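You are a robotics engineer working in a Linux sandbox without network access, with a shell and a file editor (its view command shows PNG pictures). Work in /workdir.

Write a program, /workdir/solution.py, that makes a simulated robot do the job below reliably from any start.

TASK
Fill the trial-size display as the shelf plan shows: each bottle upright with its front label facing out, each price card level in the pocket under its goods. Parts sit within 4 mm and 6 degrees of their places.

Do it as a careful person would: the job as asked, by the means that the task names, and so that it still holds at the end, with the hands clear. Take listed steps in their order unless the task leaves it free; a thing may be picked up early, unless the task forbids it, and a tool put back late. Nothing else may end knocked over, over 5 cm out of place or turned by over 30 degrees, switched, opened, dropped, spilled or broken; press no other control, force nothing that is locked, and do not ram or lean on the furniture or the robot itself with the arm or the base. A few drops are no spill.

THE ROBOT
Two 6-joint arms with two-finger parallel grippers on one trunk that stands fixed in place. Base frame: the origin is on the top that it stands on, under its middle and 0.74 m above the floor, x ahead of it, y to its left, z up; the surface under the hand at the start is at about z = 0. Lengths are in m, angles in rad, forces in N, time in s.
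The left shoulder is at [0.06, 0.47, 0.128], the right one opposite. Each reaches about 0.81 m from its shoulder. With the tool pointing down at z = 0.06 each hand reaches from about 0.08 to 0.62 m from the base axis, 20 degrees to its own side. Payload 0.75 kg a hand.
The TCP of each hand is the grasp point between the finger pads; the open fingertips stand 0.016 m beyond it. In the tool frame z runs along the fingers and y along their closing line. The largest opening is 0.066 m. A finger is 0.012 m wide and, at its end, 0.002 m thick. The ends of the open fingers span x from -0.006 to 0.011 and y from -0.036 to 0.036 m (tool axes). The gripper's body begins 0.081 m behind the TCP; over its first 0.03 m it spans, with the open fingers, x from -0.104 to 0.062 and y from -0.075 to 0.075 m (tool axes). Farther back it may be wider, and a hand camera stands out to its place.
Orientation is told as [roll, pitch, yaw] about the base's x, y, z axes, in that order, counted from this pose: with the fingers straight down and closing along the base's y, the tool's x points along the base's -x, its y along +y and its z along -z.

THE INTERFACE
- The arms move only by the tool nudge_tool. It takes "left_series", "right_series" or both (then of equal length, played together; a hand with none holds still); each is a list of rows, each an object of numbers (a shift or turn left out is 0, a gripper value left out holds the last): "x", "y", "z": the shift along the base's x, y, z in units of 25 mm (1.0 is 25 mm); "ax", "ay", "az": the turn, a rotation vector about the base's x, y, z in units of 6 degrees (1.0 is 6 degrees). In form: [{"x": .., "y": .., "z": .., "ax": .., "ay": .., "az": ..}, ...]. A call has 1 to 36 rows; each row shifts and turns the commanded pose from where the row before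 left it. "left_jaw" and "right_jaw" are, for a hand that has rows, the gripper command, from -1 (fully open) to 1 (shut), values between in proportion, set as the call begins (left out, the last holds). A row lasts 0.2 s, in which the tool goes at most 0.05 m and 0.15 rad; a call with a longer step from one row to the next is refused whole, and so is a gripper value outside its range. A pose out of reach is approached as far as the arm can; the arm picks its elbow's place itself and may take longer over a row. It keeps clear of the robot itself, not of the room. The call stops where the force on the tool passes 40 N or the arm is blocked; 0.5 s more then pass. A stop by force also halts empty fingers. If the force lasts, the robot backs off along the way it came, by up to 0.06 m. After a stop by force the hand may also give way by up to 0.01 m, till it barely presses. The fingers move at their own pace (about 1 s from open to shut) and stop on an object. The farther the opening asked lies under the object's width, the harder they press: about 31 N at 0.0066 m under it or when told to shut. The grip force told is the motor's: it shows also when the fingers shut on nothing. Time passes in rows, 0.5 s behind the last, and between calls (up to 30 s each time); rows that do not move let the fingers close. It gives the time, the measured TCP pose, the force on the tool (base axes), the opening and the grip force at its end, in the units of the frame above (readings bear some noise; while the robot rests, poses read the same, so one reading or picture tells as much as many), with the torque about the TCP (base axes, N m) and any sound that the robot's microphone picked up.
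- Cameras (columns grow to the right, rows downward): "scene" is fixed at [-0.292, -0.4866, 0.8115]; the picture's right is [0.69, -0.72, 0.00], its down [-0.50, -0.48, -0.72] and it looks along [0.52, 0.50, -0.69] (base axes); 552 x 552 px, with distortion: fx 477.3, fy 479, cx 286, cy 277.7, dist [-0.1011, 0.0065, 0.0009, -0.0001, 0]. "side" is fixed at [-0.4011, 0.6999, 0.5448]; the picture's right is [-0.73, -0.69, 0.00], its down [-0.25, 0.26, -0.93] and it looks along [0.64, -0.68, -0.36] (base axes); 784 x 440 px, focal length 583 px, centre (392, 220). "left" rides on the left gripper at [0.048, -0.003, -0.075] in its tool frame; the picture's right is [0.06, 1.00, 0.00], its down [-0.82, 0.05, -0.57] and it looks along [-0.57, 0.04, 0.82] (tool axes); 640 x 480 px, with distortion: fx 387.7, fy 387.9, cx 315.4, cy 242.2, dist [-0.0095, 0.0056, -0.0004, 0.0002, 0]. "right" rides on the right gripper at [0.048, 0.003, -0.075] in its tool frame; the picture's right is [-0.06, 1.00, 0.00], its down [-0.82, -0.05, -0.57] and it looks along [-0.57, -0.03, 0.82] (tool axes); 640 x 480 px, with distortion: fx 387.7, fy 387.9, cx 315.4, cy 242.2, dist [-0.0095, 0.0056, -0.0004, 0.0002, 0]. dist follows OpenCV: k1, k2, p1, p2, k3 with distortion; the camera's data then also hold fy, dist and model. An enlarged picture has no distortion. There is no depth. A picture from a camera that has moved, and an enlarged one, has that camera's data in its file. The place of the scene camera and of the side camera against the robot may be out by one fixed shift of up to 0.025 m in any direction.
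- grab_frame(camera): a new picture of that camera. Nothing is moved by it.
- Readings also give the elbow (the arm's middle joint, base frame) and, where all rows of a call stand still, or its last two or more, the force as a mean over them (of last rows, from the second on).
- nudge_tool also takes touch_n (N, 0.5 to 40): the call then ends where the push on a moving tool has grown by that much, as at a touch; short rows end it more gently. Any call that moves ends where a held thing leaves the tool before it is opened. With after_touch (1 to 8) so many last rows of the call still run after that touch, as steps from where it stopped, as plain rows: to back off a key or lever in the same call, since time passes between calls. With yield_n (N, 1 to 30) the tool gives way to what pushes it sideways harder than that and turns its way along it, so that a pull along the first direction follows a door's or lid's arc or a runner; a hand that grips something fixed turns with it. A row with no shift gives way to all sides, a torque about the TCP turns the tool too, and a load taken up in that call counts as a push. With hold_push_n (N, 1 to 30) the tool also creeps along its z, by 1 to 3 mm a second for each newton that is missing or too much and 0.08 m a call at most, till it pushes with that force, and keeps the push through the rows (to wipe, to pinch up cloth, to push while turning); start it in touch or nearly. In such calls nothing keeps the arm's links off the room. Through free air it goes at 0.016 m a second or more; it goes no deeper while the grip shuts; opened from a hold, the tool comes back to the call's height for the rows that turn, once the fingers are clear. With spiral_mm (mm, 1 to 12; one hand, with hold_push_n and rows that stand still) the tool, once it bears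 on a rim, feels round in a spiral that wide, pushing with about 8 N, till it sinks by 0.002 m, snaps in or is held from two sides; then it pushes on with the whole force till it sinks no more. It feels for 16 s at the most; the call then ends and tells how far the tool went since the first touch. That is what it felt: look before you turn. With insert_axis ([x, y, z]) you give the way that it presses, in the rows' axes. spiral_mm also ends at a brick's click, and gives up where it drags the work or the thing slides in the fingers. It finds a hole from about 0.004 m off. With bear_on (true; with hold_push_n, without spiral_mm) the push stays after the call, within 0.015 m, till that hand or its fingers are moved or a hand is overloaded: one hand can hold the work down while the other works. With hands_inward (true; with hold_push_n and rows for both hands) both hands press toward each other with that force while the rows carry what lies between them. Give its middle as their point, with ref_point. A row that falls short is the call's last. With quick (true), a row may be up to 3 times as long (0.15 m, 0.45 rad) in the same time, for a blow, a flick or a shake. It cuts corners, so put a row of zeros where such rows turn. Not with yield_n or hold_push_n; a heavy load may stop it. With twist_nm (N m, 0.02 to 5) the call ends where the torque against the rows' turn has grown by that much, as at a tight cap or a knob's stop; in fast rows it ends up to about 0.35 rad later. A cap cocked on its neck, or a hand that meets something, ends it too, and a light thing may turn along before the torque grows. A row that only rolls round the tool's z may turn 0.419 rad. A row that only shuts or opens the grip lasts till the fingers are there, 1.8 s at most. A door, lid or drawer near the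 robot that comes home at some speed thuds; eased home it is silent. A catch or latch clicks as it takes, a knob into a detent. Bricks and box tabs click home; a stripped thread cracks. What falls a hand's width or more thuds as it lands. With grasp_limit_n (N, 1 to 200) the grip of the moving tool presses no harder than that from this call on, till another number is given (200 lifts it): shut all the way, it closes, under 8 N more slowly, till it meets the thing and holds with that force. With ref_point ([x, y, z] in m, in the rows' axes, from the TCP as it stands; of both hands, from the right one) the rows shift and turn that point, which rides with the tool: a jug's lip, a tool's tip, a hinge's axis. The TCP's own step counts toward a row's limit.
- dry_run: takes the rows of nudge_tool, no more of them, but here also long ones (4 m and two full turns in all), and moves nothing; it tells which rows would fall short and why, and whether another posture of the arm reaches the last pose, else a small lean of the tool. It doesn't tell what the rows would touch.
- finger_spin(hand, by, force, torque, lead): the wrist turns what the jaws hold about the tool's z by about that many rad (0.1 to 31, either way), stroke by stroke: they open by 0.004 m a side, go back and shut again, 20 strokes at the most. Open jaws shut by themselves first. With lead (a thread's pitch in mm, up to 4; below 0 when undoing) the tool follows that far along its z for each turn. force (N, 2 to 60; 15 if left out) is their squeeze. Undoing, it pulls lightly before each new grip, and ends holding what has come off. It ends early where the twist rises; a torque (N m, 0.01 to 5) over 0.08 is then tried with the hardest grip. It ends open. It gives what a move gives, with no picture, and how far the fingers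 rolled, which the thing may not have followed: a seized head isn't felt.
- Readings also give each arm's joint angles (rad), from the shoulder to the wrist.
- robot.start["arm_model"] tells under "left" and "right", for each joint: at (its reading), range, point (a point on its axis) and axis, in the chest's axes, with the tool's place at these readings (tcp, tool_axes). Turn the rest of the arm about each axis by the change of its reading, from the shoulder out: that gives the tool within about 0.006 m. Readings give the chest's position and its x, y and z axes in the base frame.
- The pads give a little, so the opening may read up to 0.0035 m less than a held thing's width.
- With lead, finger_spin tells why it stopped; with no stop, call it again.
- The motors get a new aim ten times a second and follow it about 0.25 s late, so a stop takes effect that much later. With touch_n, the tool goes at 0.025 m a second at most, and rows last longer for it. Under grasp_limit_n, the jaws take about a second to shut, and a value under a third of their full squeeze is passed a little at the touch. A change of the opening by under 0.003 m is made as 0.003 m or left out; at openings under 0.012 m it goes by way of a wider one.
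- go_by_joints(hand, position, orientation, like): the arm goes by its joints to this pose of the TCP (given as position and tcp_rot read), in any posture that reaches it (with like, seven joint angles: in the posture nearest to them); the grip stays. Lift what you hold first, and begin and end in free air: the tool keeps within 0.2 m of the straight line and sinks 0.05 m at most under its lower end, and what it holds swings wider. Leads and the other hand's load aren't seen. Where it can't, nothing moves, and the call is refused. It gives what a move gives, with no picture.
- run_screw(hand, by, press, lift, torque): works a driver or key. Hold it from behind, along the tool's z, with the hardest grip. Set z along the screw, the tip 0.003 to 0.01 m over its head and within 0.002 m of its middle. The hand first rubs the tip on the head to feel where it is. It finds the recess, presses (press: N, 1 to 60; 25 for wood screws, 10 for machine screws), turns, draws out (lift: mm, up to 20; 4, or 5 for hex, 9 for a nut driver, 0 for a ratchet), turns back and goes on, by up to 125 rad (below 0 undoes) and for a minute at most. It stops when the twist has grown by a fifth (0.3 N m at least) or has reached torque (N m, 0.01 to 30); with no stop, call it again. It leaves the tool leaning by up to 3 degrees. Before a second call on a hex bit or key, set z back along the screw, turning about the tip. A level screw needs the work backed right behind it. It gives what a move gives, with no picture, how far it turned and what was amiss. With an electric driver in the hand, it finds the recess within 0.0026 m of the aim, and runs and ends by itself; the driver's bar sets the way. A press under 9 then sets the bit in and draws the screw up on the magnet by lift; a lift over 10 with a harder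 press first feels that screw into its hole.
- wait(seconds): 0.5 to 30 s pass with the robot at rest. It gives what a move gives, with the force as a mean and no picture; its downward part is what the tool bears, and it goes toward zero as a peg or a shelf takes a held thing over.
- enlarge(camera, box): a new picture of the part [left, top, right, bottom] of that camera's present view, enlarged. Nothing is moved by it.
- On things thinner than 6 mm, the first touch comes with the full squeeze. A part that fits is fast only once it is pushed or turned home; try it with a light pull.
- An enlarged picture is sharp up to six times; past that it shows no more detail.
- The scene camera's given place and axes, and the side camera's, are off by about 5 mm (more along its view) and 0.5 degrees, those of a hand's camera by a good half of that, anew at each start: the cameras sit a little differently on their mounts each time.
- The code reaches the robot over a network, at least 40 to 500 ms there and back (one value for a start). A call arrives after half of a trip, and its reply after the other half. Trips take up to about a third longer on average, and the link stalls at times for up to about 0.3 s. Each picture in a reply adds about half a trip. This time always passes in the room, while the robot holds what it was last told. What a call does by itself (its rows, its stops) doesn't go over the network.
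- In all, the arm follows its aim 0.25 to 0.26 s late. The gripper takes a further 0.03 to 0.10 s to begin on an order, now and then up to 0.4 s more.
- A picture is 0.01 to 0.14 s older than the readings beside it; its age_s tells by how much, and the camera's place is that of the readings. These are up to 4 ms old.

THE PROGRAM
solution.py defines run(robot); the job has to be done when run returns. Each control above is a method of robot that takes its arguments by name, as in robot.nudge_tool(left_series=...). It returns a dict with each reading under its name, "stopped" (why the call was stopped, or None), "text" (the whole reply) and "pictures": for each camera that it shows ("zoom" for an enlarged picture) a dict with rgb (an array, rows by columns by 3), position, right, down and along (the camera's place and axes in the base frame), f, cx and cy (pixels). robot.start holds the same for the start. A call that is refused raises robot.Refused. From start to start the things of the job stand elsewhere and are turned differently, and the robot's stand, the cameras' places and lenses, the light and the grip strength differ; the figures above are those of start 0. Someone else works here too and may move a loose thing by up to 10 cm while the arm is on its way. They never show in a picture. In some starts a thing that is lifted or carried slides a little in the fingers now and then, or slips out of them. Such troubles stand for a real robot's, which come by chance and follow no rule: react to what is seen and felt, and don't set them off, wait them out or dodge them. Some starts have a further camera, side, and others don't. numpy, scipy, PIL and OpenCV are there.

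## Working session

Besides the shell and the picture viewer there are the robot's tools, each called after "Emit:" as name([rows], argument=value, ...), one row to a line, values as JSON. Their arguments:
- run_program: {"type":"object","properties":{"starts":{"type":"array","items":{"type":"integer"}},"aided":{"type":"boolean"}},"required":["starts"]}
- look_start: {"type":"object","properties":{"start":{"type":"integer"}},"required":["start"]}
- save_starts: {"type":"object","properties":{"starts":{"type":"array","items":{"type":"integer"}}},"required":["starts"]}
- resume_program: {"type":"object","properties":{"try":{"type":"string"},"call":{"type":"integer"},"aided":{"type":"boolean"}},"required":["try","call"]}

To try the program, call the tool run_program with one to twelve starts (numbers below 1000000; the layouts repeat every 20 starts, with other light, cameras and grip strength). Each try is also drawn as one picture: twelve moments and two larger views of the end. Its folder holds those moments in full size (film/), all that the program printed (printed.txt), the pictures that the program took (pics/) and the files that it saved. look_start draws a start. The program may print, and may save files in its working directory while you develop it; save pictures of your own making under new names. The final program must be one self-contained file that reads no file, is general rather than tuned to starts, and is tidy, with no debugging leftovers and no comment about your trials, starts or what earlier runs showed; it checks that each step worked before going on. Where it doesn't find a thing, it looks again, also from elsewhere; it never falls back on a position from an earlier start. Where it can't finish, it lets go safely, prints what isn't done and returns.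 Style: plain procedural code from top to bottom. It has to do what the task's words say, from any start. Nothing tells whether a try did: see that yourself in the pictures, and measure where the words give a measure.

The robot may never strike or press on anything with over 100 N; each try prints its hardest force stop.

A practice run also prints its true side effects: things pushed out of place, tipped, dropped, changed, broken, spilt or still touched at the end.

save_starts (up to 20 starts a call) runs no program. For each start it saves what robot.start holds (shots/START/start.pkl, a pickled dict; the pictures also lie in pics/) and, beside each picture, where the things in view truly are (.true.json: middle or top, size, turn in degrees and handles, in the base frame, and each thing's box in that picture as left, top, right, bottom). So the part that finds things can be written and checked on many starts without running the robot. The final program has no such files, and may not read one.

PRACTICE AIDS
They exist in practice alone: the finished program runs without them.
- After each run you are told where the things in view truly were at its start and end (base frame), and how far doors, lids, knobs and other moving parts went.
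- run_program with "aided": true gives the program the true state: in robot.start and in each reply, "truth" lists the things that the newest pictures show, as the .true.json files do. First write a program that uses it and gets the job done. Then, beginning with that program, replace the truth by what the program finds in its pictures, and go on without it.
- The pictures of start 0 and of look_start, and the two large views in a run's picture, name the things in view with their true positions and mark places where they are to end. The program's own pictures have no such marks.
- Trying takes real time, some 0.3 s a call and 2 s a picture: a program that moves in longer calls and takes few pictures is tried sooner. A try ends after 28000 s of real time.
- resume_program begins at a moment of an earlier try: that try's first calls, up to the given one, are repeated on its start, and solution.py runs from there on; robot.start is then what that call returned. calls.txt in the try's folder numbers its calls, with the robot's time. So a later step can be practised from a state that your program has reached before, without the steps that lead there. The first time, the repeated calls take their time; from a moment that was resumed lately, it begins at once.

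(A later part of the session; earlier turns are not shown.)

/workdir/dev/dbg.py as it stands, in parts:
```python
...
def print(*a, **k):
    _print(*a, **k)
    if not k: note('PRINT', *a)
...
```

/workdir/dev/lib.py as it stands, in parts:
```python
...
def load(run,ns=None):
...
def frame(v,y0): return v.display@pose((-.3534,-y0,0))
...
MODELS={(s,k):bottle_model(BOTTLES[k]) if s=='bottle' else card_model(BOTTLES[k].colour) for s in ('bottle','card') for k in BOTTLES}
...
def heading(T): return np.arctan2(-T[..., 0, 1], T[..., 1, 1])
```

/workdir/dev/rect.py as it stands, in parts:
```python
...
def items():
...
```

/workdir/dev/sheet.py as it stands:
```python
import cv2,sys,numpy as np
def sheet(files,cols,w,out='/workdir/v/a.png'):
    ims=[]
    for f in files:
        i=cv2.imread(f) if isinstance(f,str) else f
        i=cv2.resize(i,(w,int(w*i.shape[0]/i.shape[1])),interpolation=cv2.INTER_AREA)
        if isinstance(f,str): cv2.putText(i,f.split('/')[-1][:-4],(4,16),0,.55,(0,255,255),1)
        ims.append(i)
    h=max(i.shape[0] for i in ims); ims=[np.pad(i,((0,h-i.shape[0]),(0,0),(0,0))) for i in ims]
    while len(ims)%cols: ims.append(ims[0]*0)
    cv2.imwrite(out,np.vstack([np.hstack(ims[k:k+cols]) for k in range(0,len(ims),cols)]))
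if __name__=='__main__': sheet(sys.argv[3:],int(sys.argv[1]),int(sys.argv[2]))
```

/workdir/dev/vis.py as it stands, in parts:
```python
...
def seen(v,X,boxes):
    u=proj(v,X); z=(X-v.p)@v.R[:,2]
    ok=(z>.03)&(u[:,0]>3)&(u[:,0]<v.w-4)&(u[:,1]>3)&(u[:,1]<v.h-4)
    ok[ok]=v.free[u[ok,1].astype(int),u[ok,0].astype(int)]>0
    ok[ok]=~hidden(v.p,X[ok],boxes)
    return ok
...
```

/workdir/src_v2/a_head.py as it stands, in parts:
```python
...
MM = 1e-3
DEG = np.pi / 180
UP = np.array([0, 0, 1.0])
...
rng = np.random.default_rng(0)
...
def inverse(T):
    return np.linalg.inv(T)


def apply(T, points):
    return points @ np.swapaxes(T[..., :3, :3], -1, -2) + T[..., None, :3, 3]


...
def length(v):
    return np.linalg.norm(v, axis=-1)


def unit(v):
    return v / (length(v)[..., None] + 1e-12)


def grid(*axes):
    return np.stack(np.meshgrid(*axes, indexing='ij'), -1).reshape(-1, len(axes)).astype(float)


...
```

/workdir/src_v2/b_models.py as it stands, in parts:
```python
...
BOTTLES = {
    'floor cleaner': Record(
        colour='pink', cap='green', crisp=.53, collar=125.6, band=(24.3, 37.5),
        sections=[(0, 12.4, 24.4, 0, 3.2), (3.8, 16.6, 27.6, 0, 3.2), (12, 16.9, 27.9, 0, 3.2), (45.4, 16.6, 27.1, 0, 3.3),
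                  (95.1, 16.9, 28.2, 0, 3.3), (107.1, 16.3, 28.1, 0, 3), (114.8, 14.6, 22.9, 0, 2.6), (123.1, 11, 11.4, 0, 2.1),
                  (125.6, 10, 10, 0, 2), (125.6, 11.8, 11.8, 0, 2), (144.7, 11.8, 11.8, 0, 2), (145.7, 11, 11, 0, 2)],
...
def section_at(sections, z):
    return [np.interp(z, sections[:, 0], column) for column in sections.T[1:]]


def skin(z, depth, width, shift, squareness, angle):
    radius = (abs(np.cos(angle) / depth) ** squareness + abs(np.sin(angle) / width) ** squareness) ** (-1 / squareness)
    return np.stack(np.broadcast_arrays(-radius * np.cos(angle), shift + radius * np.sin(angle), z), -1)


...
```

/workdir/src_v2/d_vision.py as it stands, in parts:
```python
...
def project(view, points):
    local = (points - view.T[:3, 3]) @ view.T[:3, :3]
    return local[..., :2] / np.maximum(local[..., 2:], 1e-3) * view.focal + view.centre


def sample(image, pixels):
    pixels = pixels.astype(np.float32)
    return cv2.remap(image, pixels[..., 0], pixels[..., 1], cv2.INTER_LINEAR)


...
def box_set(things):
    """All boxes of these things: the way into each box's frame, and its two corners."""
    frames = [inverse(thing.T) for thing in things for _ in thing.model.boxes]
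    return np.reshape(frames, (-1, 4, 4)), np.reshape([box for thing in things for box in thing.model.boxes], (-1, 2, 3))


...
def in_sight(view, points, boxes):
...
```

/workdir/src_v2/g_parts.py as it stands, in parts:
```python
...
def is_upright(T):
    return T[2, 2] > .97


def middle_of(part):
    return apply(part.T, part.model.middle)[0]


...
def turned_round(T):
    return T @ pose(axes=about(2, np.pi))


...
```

View /workdir/v/a.png

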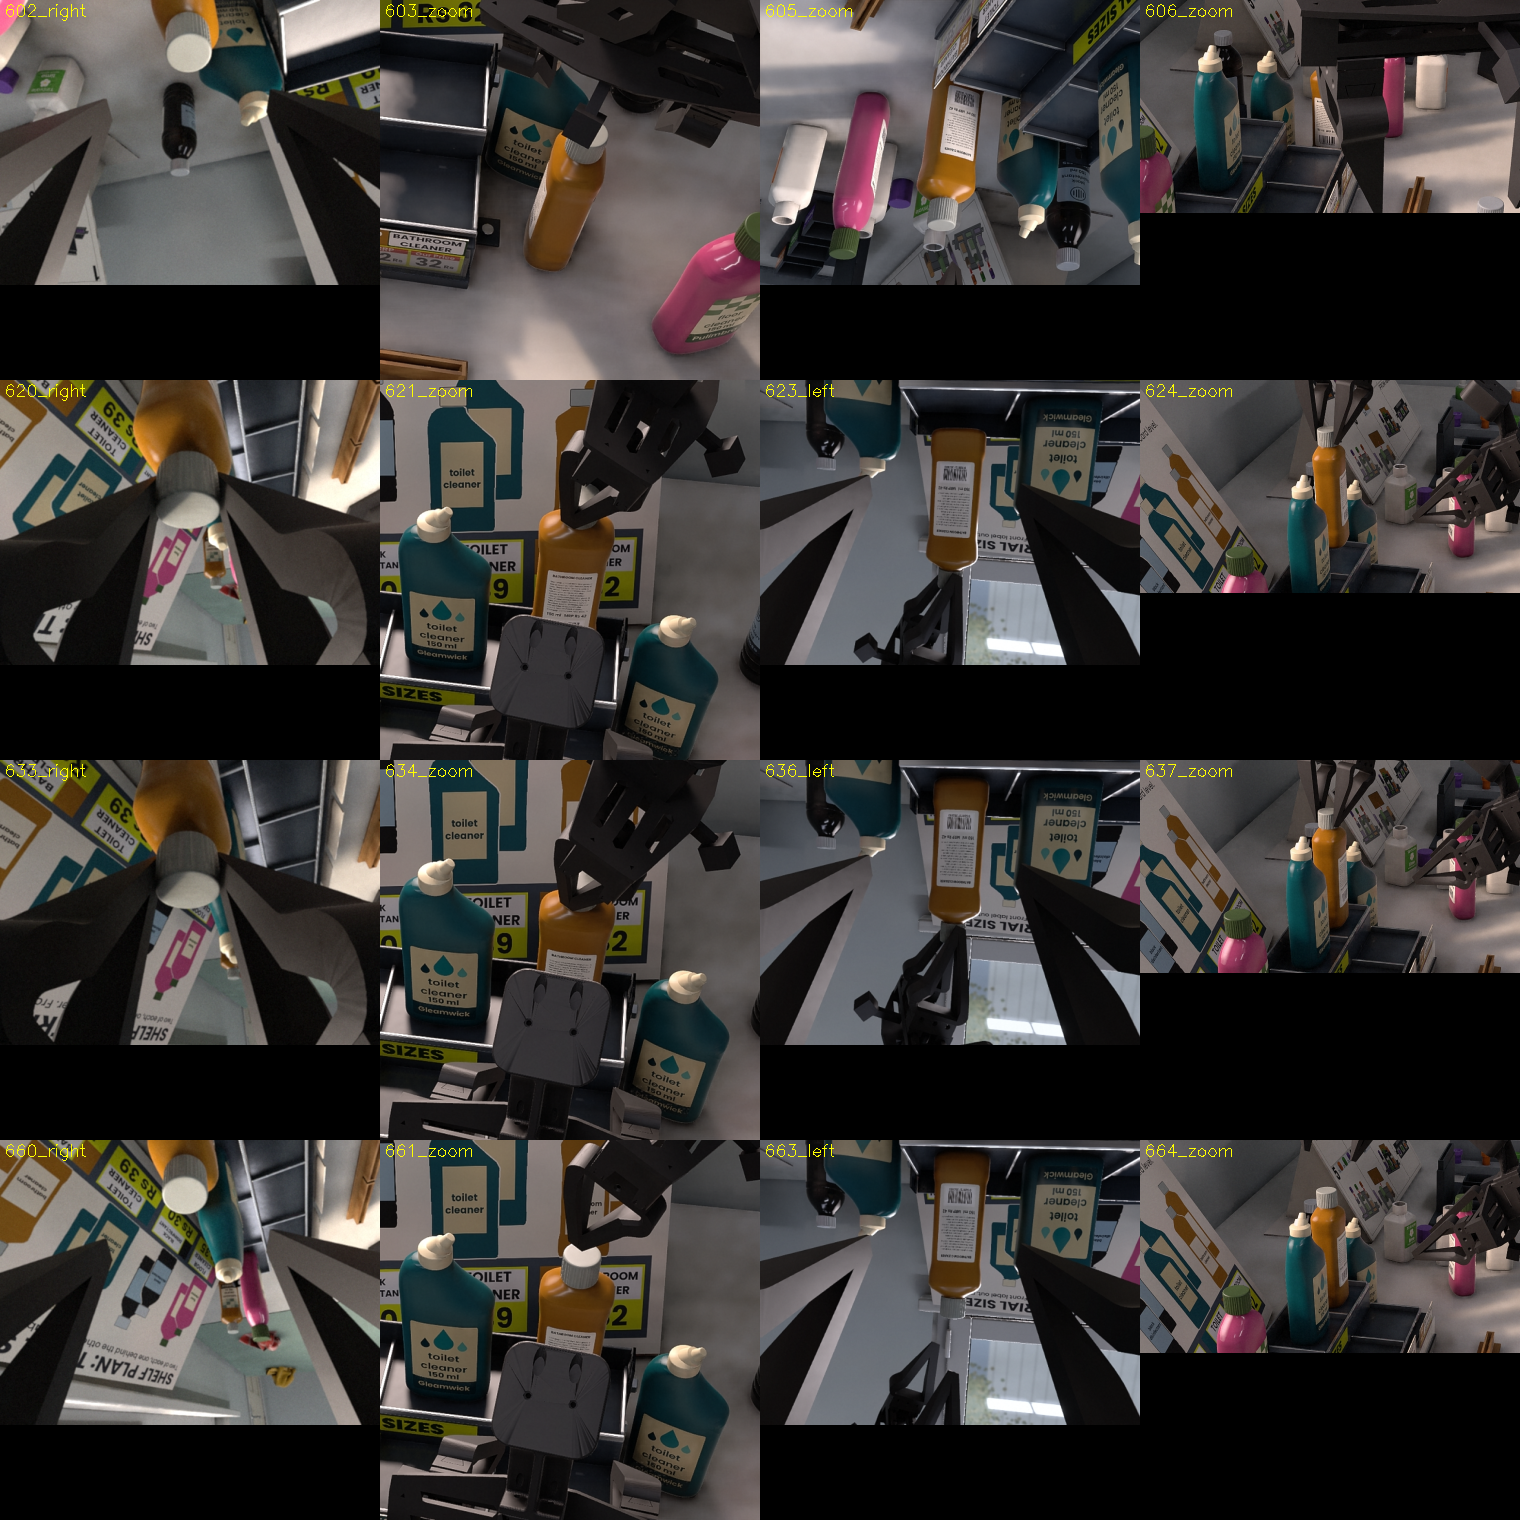

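```bash
cd /workdir && sed -n 1,99p src/b_models.py; grep -h "| err" runs/02[4-8]*/log.txt runs/03*/log.txt | grep bottle | grep -E "yaw -?1[67][0-9]|yaw -?180" | cut -c1-170 | head -30
```

```text
# ---------------------------------------------------------------- the things, in mm
# A thing's origin is the middle of its foot; its front faces -x and its z points up.

# How much an edge brightens each kind of channel, as weights on the roots of red, green and blue.
CHANNELS = {'light': (.5, .5, 0), 'dark': (-.35, -.35, -.3), 'pink': (.5, -1, .5), 'amber': (.7, .3, -1),
            'teal': (-1, .6, .4), 'green': (0, 1, 0), 'any': (0, 0, 0)}
COLOURS = ['pink', 'amber', 'teal', 'dark', 'pale', 'yellow', 'slate', 'green', 'wood', 'red', 'goods']

# sections: height, half depth, half width, side shift and squareness, from the foot to the top
# labels: half angle, foot and top of the front label and of the back label
# band: foot and top of the dark band that only the front label has
# crisp: the share of its edges that a picture usually shows
BOTTLES = {
    'floor cleaner': Record(
        colour='pink', cap='green', crisp=.53, collar=125.6, band=(24.3, 37.5),
        sections=[(0, 12.4, 24.4, 0, 3.2), (3.8, 16.6, 27.6, 0, 3.2), (12, 16.9, 27.9, 0, 3.2), (45.4, 16.6, 27.1, 0, 3.3),
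                  (95.1, 16.9, 28.2, 0, 3.3), (107.1, 16.3, 28.1, 0, 3), (114.8, 14.6, 22.9, 0, 2.6), (123.1, 11, 11.4, 0, 2.1),
                  (125.6, 10, 10, 0, 2), (125.6, 11.8, 11.8, 0, 2), (144.7, 11.8, 11.8, 0, 2), (145.7, 11, 11, 0, 2)],
        labels=[(54.2, 24.3, 90.3), (50.3, 24, 90.1)]),
    'toilet cleaner': Record(
        colour='teal', cap='pale', crisp=.47, collar=128.5, band=(11, 26),
        sections=[(0, 13.6, 28.2, -.5, 3), (4.9, 17.4, 30.8, -.5, 3.4), (83.6, 17.6, 31.3, -.5, 3.5), (95.2, 16.8, 31.6, -.3, 3),
                  (107, 14.1, 25.6, 6.3, 2.8), (119.2, 12.3, 18.7, 11.4, 2.5), (125, 11.5, 15, 11, 2.3), (128.5, 10, 10, 7.3, 2),
                  (128.5, 11.1, 11.1, 7.3, 2), (138.4, 11.1, 11.1, 7.3, 2), (138.4, 9, 8.2, 5.4, 2), (144, 5.5, 6.7, 2.6, 2),
                  (150, 2.5, 2, -2.4, 2)],
        labels=[(57, 26, 84.4), (53, 11, 84.7)]),
    'bathroom cleaner': Record(
        colour='amber', cap='pale', crisp=.57, collar=126.6, band=(27.6, 40.5),
        sections=[(0, 14.1, 21.3, 0, 3.3), (3.8, 16.9, 24.2, 0, 3.3), (16.5, 17.1, 24.5, 0, 3.4), (26.3, 16.6, 22.7, 0, 3.7),
                  (95.3, 16.8, 22.4, 0, 3.6), (106.5, 17.2, 24.2, 0, 3.5), (115, 17.2, 24.2, 0, 3.3), (121.7, 13.8, 17.6, 0, 2.6),
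                  (126.6, 10, 10, 0, 2), (126.6, 12, 12, 0, 2), (144.9, 12, 12, 0, 2), (145.9, 11, 11, 0, 2)],
        labels=[(52.1, 27.6, 92.6), (47.4, 27.2, 92.7)]),
    'disinfectant': Record(
        colour='dark', cap='pale', crisp=.75, collar=117.2, band=(34.4, 43.1),
        sections=[(0, 20.4, 20.4, 0, 2), (5.2, 22.7, 22.7, 0, 2), (88.7, 22.7, 22.7, 0, 2), (96.6, 21.4, 21.4, 0, 2),
                  (104.7, 16.7, 16.7, 0, 2), (112.7, 10.3, 10.3, 0, 2), (117.2, 9.5, 9.5, 0, 2), (117.2, 11.3, 11.3, 0, 2),
                  (130.8, 11.3, 11.3, 0, 2), (131.8, 10.5, 10.5, 0, 2)],
        labels=[(58.8, 43.1, 77.9), (50.4, 34.4, 77.8)]),
}


def edge_points(points, along, toward, channel, facing=(0, 0, 0), outer=0):
    """Rows of: point, direction, side on which the channel is higher, channel, face normal, outline flag."""
    parts = [points, along, toward, CHANNELS[channel], facing, [outer]]
    return np.hstack([np.broadcast_to(part, (len(points), np.shape(part)[-1])) for part in parts])


def line(start, end, toward, channel='light', facing=(0, 0, 0), outer=0, step=5):
    start, end = np.array(start, float), np.array(end, float)
    count = max(2, round(length(end - start) / step))
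    points = start + np.outer((np.arange(count) + .5) / count, end - start)
    return edge_points(points * MM, unit(end - start), toward, channel, facing, outer)


def spots(points, normal, colour):
    """Rows of: point, surface normal and the number of the colour there."""
    return np.column_stack([points * MM, np.broadcast_to(normal, points.shape), np.full(len(points), COLOURS.index(colour))])


def balls_at(points, radius):
    return np.column_stack([points, np.broadcast_to(radius, len(points))]) * MM


def hold_at(point, azimuths, steepest, thickness, opening, pads=(4, 0, 7)):
    """A way to hold a thing: the tool poses that put this spot of the pads on this point, with the fingers closing level."""
    azimuth, pitch = grid(azimuths, np.arange(-steepest, steepest + 1, 7.5)).T * DEG
    pads = np.array(pads) * MM
    return Record(grasps=pose(np.array(point) * MM, pointing(azimuth, pitch)) @ pose(-pads), pads=pads,
                  thickness=thickness * MM, opening=opening * MM)


def section_at(sections, z):
    return [np.interp(z, sections[:, 0], column) for column in sections.T[1:]]


def skin(z, depth, width, shift, squareness, angle):
    radius = (abs(np.cos(angle) / depth) ** squareness + abs(np.sin(angle) / width) ** squareness) ** (-1 / squareness)
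    return np.stack(np.broadcast_arrays(-radius * np.cos(angle), shift + radius * np.sin(angle), z), -1)


def bottle_model(spec):
    sections = np.array(spec.sections, float)
    closed = np.vstack([sections[0] * [1, .01, .01, 1, 1], sections, sections[-1] * [1, .01, .01, 1, 1]])
    rings = np.vstack([np.linspace(a, b, int(length((b - a)[:3]) / 5) + 1, endpoint=False)
                       for a, b in zip(closed, closed[1:])] + [closed[-1]])
    angles = np.arange(48) * 2 * np.pi / 48
    mesh = skin(*rings.T[:, :, None], angles)
    middles = (mesh[1:] + mesh[:-1]) / 2
    normals = np.cross(np.diff(mesh, axis=0), np.roll(middles, -1, 1) - np.roll(middles, 1, 1))
    areas, normals = length(normals).ravel(), unit(normals)

    def surface(z, angle):
        return skin(z, *section_at(sections, z), angle)

    edges = []
    on_label = np.zeros(middles.shape[:2], bool)
    for middle, (half, foot, top) in zip((0, np.pi), spec.labels):
        half *= DEG
        on_label |= (np.cos(angles - middle) > np.cos(half)) & (middles[..., 2] > foot) & (middles[..., 2] < top)
1831   find bathroom cleaner bottle True im315-317 score 0.67 q 0.54 col 0.29 front 0.6 at [ 337.6 -114.3   41.4] -179 tilt 1 | err [-0.2 -0.   0.3] yaw -178 truetilt 0 c
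1831    locate bathroom cleaner bottle im315-317 score 0.68 q 0.55 col 0.29 front 0.6 at [ 337.6 -114.4   41.4] -179 tilt 1 | err [-0.2 -0.   0.4] yaw -178 truetilt 0 mov
1595   find disinfectant bottle True im264-266 score 0.67 q 0.63 col 0.54 front -0.2 at [ 490.  -183.2    0.2] 82 tilt 0 | err [ 0.3 -0.2  1.1] yaw 172 truetilt 0 cpu 3.7
1908    locate bathroom cleaner bottle im316-319 score 0.81 q 0.63 col 0.50 front 0.1 at [337.   -4.5  41.4] -177 tilt 0 | err [-0.3 -0.6  0.4] yaw -177 truetilt 0 moved 
2238    locate bathroom cleaner bottle im399-403 score 0.76 q 0.61 col 0.45 front -0.1 at [337.5  -4.1  41.8] -177 tilt 0 | err [ 0.3 -0.6  0.8] yaw -177 truetilt 0 moved
1622   find bathroom cleaner bottle True im321-324 score 0.74 q 0.61 col 0.43 front -0.1 at [488.2 368.7  24.8] -48 tilt 91 | err [3.9 0.9 0.3] yaw 162 truetilt 90 cpu 1.
1622    locate bathroom cleaner bottle im321-324 score 0.74 q 0.61 col 0.43 front -0.1 at [488.2 368.7  24.8] -48 tilt 91 | err [3.9 0.9 0.3] yaw 162 truetilt 90 moved [ 
47   find floor cleaner bottle False im1-8 score 0.63 q 0.46 col 0.37 front 0.1 at [135.1 -16.    0. ] -150 tilt 0 | err [-0.1 -0.4  0.9] yaw 180 truetilt 0 cpu 8.2
47   find floor cleaner bottle True im1-8 score 0.63 q 0.46 col 0.37 front 0.1 at [135.1 -16.1   0. ] -150 tilt 0 | err [-0.1 -0.5  0.9] yaw 180 truetilt 0 cpu 7.3
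47    locate floor cleaner bottle im1-8 score 0.63 q 0.46 col 0.37 front 0.1 at [135.1 -16.1   0. ] -149 tilt 0 | err [-0.1 -0.4  0.9] yaw 180 truetilt 0 moved [ 0.1 -0. 
1117    locate bathroom cleaner bottle im184-186 score 0.76 q 0.58 col 0.38 front 0.6 at [462.5 283.1   0.5] 121 tilt 0 | err [-0.2  0.2  1.5] yaw -176 truetilt 0 moved [
1158    locate bathroom cleaner bottle im196-198 score 0.79 q 0.63 col 0.37 front 0.6 at [462.6 282.8   0.5] 120 tilt 0 | err [-0.1  0.2  1.4] yaw -176 truetilt 0 moved [
1187    locate bathroom cleaner bottle im207-209 score 0.79 q 0.64 col 0.35 front 0.6 at [462.2 281.6   0.6] 120 tilt 0 | err [-0.4 -0.7  1.5] yaw -177 truetilt 0 moved [
1227    locate bathroom cleaner bottle im219-221 score 0.77 q 0.59 col 0.39 front 0.6 at [462.6 282.2   0.6] 120 tilt 0 | err [-0.2 -0.2  1.5] yaw -177 truetilt 0 moved [
1272    locate bathroom cleaner bottle im231-233 score 0.77 q 0.58 col 0.40 front 0.6 at [462.3 282.5   0.4] 121 tilt 0 | err [-0.1  0.2  1.4] yaw -176 truetilt 0 moved [
1307    locate bathroom cleaner bottle im243-245 score 0.78 q 0.60 col 0.39 front 0.6 at [462.4 282.4   0.4] 121 tilt 0 | err [-0.1  0.1  1.4] yaw -176 truetilt 0 moved [
1340    locate bathroom cleaner bottle im254-257 score 0.82 q 0.62 col 0.44 front 0.6 at [462.1 281.4   0.5] 121 tilt 0 | err [-0.4 -0.6  1.4] yaw -176 truetilt 0 moved [
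1373    locate bathroom cleaner bottle im266-268 score 0.76 q 0.58 col 0.39 front 0.6 at [462.5 282.5   0.5] 120 tilt 0 | err [-0.2 -0.1  1.4] yaw -176 truetilt 0 moved [
1422    locate bathroom cleaner bottle im278-280 score 0.76 q 0.57 col 0.41 front 0.6 at [462.4 282.9   0.4] 120 tilt 0 | err [0.  0.5 1.4] yaw -176 truetilt 0 moved [  -
1463    locate bathroom cleaner bottle im290-292 score 0.79 q 0.62 col 0.38 front 0.6 at [462.5 282.4   0.4] 120 tilt 0 | err [-0.   0.3  1.3] yaw -176 truetilt 0 moved [
1510    locate bathroom cleaner bottle im302-304 score 0.82 q 0.65 col 0.39 front 0.6 at [462.5 282.    0.4] 120 tilt 0 | err [-0.1 -0.1  1.4] yaw -177 truetilt 0 moved [
1541    locate bathroom cleaner bottle im313-316 score 0.85 q 0.68 col 0.41 front 0.6 at [462.  281.9   0.5] 121 tilt 0 | err [-0.4 -0.4  1.4] yaw -176 truetilt 0 moved [
1185   find bathroom cleaner bottle True im190-192 score 0.63 q 0.50 col 0.38 front 0.0 at [ 303.3 -201.5   -0.1] 23 tilt 0 | err [-0.4 -0.4  0.9] yaw 179 truetilt 0 cpu 
1446   find disinfectant bottle True im245-246 score 0.67 q 0.63 col 0.50 front 0.0 at [ 495.  -222.4    0. ] 119 tilt 1 | err [-1.9 -0.5  0.9] yaw -168 truetilt 0 cpu 2.
1048   find disinfectant bottle True im156-159 score 0.70 q 0.66 col 0.53 front -0.0 at [404.4  17.1  71.7] -171 tilt 0 | err [-0.2 -0.1  0.6] yaw -170 truetilt 0 cpu 1.2
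1364   find disinfectant bottle True im216-219 score 0.68 q 0.53 col 0.49 front 1.2 at [ 529.3 -304.2    0.6] 124 tilt 0 | err [ 0.4 -2.1  1.5] yaw -170 truetilt 0 cpu 4.
1364    locate disinfectant bottle im216-219 score 0.67 q 0.53 col 0.47 front 1.3 at [ 529.6 -304.2    1.2] 124 tilt 0 | err [ 0.2 -2.   2.1] yaw -170 truetilt 0 moved [ 
1389    locate disinfectant bottle im216-220 score 0.71 q 0.57 col 0.54 front 0.7 at [ 529.4 -304.3    1.2] 123 tilt 0 | err [ 0.2 -2.1  2.1] yaw -171 truetilt 0 moved [-
673   find toilet cleaner bottle True im110-113 score 0.61 q 0.46 col 0.24 front 0.0 at [263.4 247.7 131.4] -160 tilt 137 | err [13.  37.2  2.5] yaw -176 truetilt 0 cpu 8
673    locate toilet cleaner bottle im110-113 score 0.61 q 0.46 col 0.24 front 0.0 at [263.4 247.7 131.4] -160 tilt 137 | err [13.  37.2  2.5] yaw -176 truetilt 0 moved [
```

Emit:
run_program(starts=[])

```text
refused: 1 to 12 whole numbers below 1000000
```

```bash
cd /workdir/dev && cat > lab.py <<'E'
from lib import *
import os
from multiprocessing import Pool
ZS=np.arange(6,100,1.); AN=np.linspace(-55,55,23)
def surf(spec,side):
    s=np.array(spec.sections,float); z,a=grid(ZS,AN*DEG+side).T
    p=skin(z,*section_at(s,z),a)*MM; q=skin(z,*section_at(s,z),a+.01)*MM
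    n=unit(np.cross(UP,q-p)); n*=np.sign((n*p*[1,1,0]).sum(1))[:,None]
    return p,n
S={k:[surf(s,0),surf(s,np.pi)] for k,s in BOTTLES.items()}
def work(run):
    out=[]
    L=pickle.load(open(f'/workdir/runs/{run}/log.pkl','rb'))
    if not any(d['truth'] for d in L[:12]): return out
    ys=[t['centre'][1]-dy for d in L[:12] for t in d['truth'] for k,dy in (('disinfectant price',.138),('bathroom cleaner price',.046),('floor cleaner price',-.046),('toilet cleaner price',-.138)) if k in t['name']]
    y0=np.median(ys)
    use=[i for i,d in enumerate(L) if 'T1' in d and len(d['parts'])>=8 and not any(a['held'] for a in d['arms'].values())][::2]
    V=load(run,{L[i]['n'] for i in use})
    for i in use:
        d=L[i]; v=V[d['n']]; v.T=d['T1']; F=frame(v,y0)
        later=L[min(i+5,len(L)-1)]['parts']
        things=[Record(model=MODELS[s,k],T=T,kind=k,sort=s) for s,k,T in d['parts']]
        for b in things:
            if b.sort!='bottle' or not is_upright(b.T): continue
            mid=apply(inverse(F),middle_of(b)[None])[0]
            ts=[t for t in d['truth'] if b.kind in t['name'] and 'bottle' in t['name'] and length(mid-t['centre'])<.004 and t['tilt']<3]
            if not ts: continue
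            e=(heading(inverse(F)@b.T)/DEG-ts[0]['yaw']-90+180)%360-180
            if 12<abs(e)<168: continue
            T=b.T if abs(e)<90 else turned_round(b.T)
            boxes=box_set([t for t in things if t is not b]+[Record(model=D,T=d['display'])])
            for side,(p,n) in enumerate(S[b.kind]):
                P=apply(T,p); ray=v.T[:3,3]-P.mean(0); facing=n@T[:3,:3].T@unit(ray)
                if (facing>.3).mean()<.1: continue
                sight=in_sight(v,P,boxes)
                if (sight&(facing>.3)).mean()<.05: continue
                rgb=sample(v.rgb,project(v,P[None]))[0]
                out.append(dict(run=run,n=d['n'],cam=d['name'],kind=b.kind,side=side,rgb=rgb.reshape(len(ZS),-1,3).astype(np.uint8),facing=facing.reshape(len(ZS),-1).astype(np.float16),sight=sight.reshape(len(ZS),-1),res=v.focal[0]/length(ray),down=unit(ray)[2]))
    return out
if __name__=='__main__':
    runs=[f.split('/')[3] for f in sorted(glob.glob('/workdir/runs/02[678]*/log.pkl')+glob.glob('/workdir/runs/032*/log.pkl'))]
    with Pool(2) as p: R=sum(p.map(work,runs,1),[])
    pickle.dump(R,open('/workdir/dev/labels.pkl','wb')); print(len(R))
E
time python3 lab.py && python3 - <<'E'
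import pickle,numpy as np,cv2
R=pickle.load(open('/workdir/dev/labels.pkl','rb'))
rows=[]
for k in sorted({r['kind'] for r in R}):
    row=[]
    for side in (0,1):
        rs=[r for r in R if r['kind']==k and r['side']==side and r['res']>1500]; print(k,side,len(rs),len([r for r in R if r['kind']==k and r['side']==side]))
        w=np.array([r['sight']&(r['facing']>.3) for r in rs])[...,None]; im=np.array([r['rgb'] for r in rs]).astype(float)
        m=(im*w).sum(0)/(w.sum(0)+1e-6); row.append(cv2.resize(np.clip(m[::-1,::-1,::-1]*1.5,0,255).astype(np.uint8),(180,470),interpolation=cv2.INTER_NEAREST))
    rows+=row
cv2.imwrite('/workdir/v/a.png',np.hstack(rows))
E
```

```text
12300
bathroom cleaner 0 440 1941
bathroom cleaner 1 234 911
disinfectant 0 663 2614
disinfectant 1 197 1002
floor cleaner 0 421 1861
floor cleaner 1 188 888
toilet cleaner 0 664 2651
toilet cleaner 1 109 432
real	1m52.301s
user	3m37.261s
sys	0m3.149s
```

View /workdir/v/a.png

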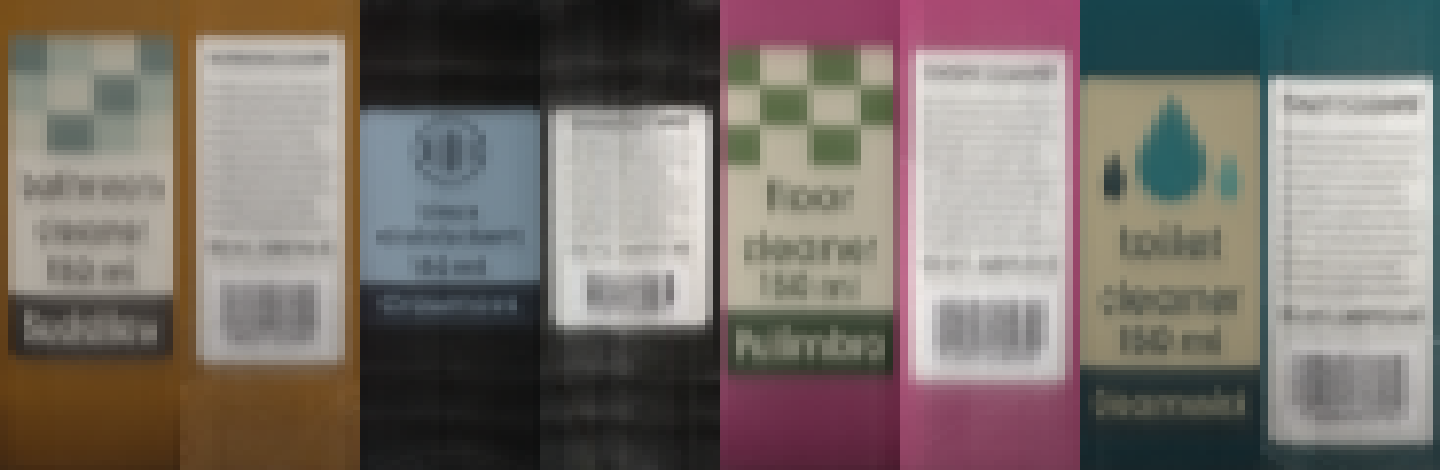

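```bash
cd /workdir/dev && cat > lab2.py <<'E'
from lib import *
R=pickle.load(open('labels.pkl','rb'))
ZS=np.arange(6,100,1.); AN=np.linspace(-55,55,23)
def pick(r,z,a):
    i,j=np.round((z-6)).astype(int),np.round((a+55)/5).astype(int)
    return r['rgb'][i,j].astype(float),r['sight'][i,j],r['facing'][i,j].astype(float)
def ratio(r,zb,ab,zf,stat=np.mean,least=7):
    d,s1,f=pick(r,zb,ab); l,s2,_=pick(r,zf,ab); seen=s1&s2&(f>.3)
    if seen.sum()<=least: return None
    return stat(d[seen].mean(1))/(l[seen].mean()+1), seen.mean()*min(r['res']*f[seen].mean()/700,1), d[seen].mean(1)/(l[seen].mean()+1)
def old(r):
    foot,top=BOTTLES[r['kind']].band; zb,a=grid(np.linspace(foot+2,top-2,4),np.linspace(-43,43,9)).T; zf,_=grid(np.linspace(top+3,top+22,4),np.linspace(-43,43,9)).T
    return ratio(r,zb,a,zf)
def sides(angles):
    def f(r):
        foot,top=BOTTLES[r['kind']].band; zb,a=grid(np.linspace(foot+2,top-2,4),angles).T; zf,_=grid(np.linspace(top+3,top+22,4),angles).T
        return ratio(r,zb,a,zf,least=3)
    return f
def report(name,f):
    print(name)
    for k in BOTTLES:
        line=''
        for side in (0,1):
            v=[e[:2] for r in R if r['kind']==k and r['side']==side for e in [f(r)] if e]; v=np.array(v); v=v[v[:,1]>.3]
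            line+='  %s n=%d '%(('front','back')[side],len(v))+str(np.percentile(v[:,0],[.3,1,5,50,95,99,99.7]))
        print('  %-10s'%k[:8],line)
if __name__=='__main__':
    report('old',old); report('sides 35,40',sides([-40,-35,35,40])); report('sides 40,45',sides([-45,-40,40,45]))
E
python3 lab2.py
```

```text
old
  floor cl     front n=992 [0.31 0.37 0.41 0.53 0.72 0.82 0.96]  back n=412 [0.5  0.53 0.69 0.86 0.95 1.05 1.56]
  toilet c     front n=1274 [0.22 0.24 0.28 0.47 0.69 0.8  0.83]  back n=220 [0.47 0.48 0.61 0.81 0.9  1.13 1.43]
  bathroom     front n=1027 [0.26 0.3  0.35 0.5  0.66 0.77 0.8 ]  back n=382 [0.47 0.5  0.62 0.87 0.97 1.37 1.46]
  disinfec     front n=1182 [0.21 0.27 0.33 0.46 0.82 1.07 1.35]  back n=360 [0.66 0.69 0.78 0.86 0.99 1.05 1.12]
sides 35,40
  floor cl     front n=1032 [0.27 0.29 0.34 0.47 0.66 0.8  0.93]  back n=425 [0.68 0.72 0.84 1.   1.11 1.2  1.58]
  toilet c     front n=1321 [0.15 0.18 0.24 0.43 0.66 0.75 0.84]  back n=204 [0.44 0.53 0.66 0.89 1.03 1.16 1.36]
  bathroom     front n=983 [0.25 0.29 0.36 0.5  0.65 0.81 0.92]  back n=373 [0.65 0.69 0.78 0.99 1.14 1.37 1.51]
  disinfec     front n=1193 [0.21 0.24 0.31 0.44 0.7  1.08 1.47]  back n=448 [0.48 0.6  0.84 1.05 1.13 1.3  1.55]
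sides 40,45
  floor cl     front n=1019 [0.22 0.29 0.35 0.47 0.65 0.79 0.9 ]  back n=440 [0.72 0.77 0.85 1.   1.09 1.19 1.51]
  toilet c     front n=1264 [0.17 0.2  0.24 0.43 0.65 0.75 0.84]  back n=209 [0.34 0.45 0.65 0.96 1.05 1.18 1.47]
  bathroom     front n=908 [0.17 0.2  0.26 0.42 0.59 0.77 0.87]  back n=385 [0.56 0.62 0.73 0.95 1.05 1.3  1.48]
  disinfec     front n=1227 [0.18 0.21 0.25 0.39 0.7  1.12 1.31]  back n=438 [0.55 0.73 0.82 0.99 1.07 1.3  1.45]
```

```bash
cd /workdir/dev && cat > lab3.py <<'E'
from lab2 import *
def zones(r,A,M):
    spec=BOTTLES[r['kind']]; foot,top=spec.band; ltop=spec.labels[0][2]
    zb,zf,zt=np.linspace(foot+2,top-2,4),np.linspace(top+3,top+22,4),np.linspace(ltop-20,ltop-4,4)
    out={}
    for name,an in (('s',A),('m',M)):
        P=[pick(r,*grid(z,an).T) for z in (zb,zf,zt)]
        seen=P[0][1]&P[1][1]&(P[0][2]>.3)
        out[name]=(seen,P)
    return out
def feats(r,A=(-42,-37,37,42),M=(-20,-10,0,10,20)):
    z=zones(r,np.array(A),np.array(M)); (s,P),(m,Q)=z['s'],z['m']
    if s.sum()<4: return None
    L=lambda P,k,s: np.log(P[k][0][s].mean()+2)
    f1=L(P,0,s)-L(P,1,s); f2=(L(Q,0,m)-L(Q,1,m)) if m.sum()>3 else np.nan
    t=Q[2][1]&m; f3=(L(Q,2,t)-L(Q,1,t)) if t.sum()>3 else np.nan
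    return f1,f2,f3,s.mean()*min(r['res']*P[0][2][s].mean()/700,1),r['side'],list(BOTTLES).index(r['kind']),r['res']
X=np.array([f for r in R for f in [feats(r)] if f]); X=X[X[:,3]>.25]
print(len(X),np.isnan(X[:,1]).mean())
Y=X[~np.isnan(X[:,1])&~np.isnan(X[:,2])]
def best(v,side):
    ts=np.percentile(v,np.arange(40,90,.25)); e=[((v[side==0]>t).mean()+(v[side==1]<t).mean())/2 for t in ts]; k=np.argmin(e); return '%.2f%%@%.2f'%(100*e[k],ts[k])
for a,b in ((0,0),(.3,0),(.5,0),(.7,0),(1,0),(0,.5),(0,1),(.5,.5),(.3,.5),(.5,1)):
    v=Y[:,0]-a*Y[:,1]+b*Y[:,2]
    print(a,b,'all',best(v,Y[:,4]),[best(v[Y[:,5]==k],Y[Y[:,5]==k,4]) for k in range(4)])
O=np.array([(np.log(e[0]),r['side']) for r in R for e in [old(r)] if e and e[1]>.25]); print('old',best(O[:,0],O[:,1]),((O[O[:,1]==0,0]>np.log(.7)).mean(),(O[O[:,1]==1,0]<np.log(.7)).mean()))
# worst cases
bad=[(r,f) for r in R for f in [feats(r)] if f and f[3]>.4 and (f[0]>-.2 if r['side']==0 else f[0]<-.45)]
print(len(bad)); rng.shuffle(bad)
ims=[]
for r,f in bad[:48]:
    im=np.clip(r['rgb'][::-1,::-1,::-1]*(200/np.percentile(r['rgb'],98)),0,255).astype(np.uint8); im[~(r['sight']&(r['facing']>.3))[::-1,::-1]]=(90,0,0)
    im=cv2.resize(im,(92,240),interpolation=cv2.INTER_NEAREST); cv2.putText(im,'%s%d'%(r['cam'][:2],r['side']),(2,14),0,.5,(0,255,0)); ims.append(im)
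sheet(ims,16,92)
E
python3 lab3.py
```

```text
6835 0.06773957571324067
0 0 all 2.33%@-0.32 ['1.40%@-0.30', '4.09%@-0.29', '1.46%@-0.34', '2.87%@-0.31']
0.3 0 all 1.80%@-0.25 ['0.72%@-0.22', '2.40%@-0.25', '0.88%@-0.21', '2.63%@-0.21']
0.5 0 all 1.88%@-0.12 ['0.70%@-0.11', '2.56%@-0.20', '1.07%@-0.12', '2.73%@-0.09']
0.7 0 all 2.64%@-0.03 ['0.73%@-0.07', '3.15%@-0.10', '1.45%@-0.01', '4.24%@0.01']
1 0 all 6.01%@0.05 ['2.81%@0.00', '6.75%@0.05', '4.36%@0.03', '7.78%@0.09']
0 0.5 all 1.53%@-0.29 ['0.53%@-0.28', '2.13%@-0.33', '0.54%@-0.31', '2.69%@-0.29']
0 1 all 1.58%@-0.29 ['0.68%@-0.26', '1.71%@-0.29', '0.05%@-0.28', '3.12%@-0.30']
0.5 0.5 all 1.75%@-0.12 ['0.53%@-0.17', '1.98%@-0.14', '0.35%@-0.07', '3.40%@-0.10']
0.3 0.5 all 1.55%@-0.15 ['0.53%@-0.22', '1.71%@-0.22', '0.35%@-0.17', '2.83%@-0.16']
0.5 1 all 2.31%@-0.11 ['0.68%@-0.12', '2.60%@-0.13', '0.54%@-0.10', '4.30%@-0.06']
old 5.89%@-0.35 (np.float64(0.04919016196760648), np.float64(0.06827048114434331))
66
```

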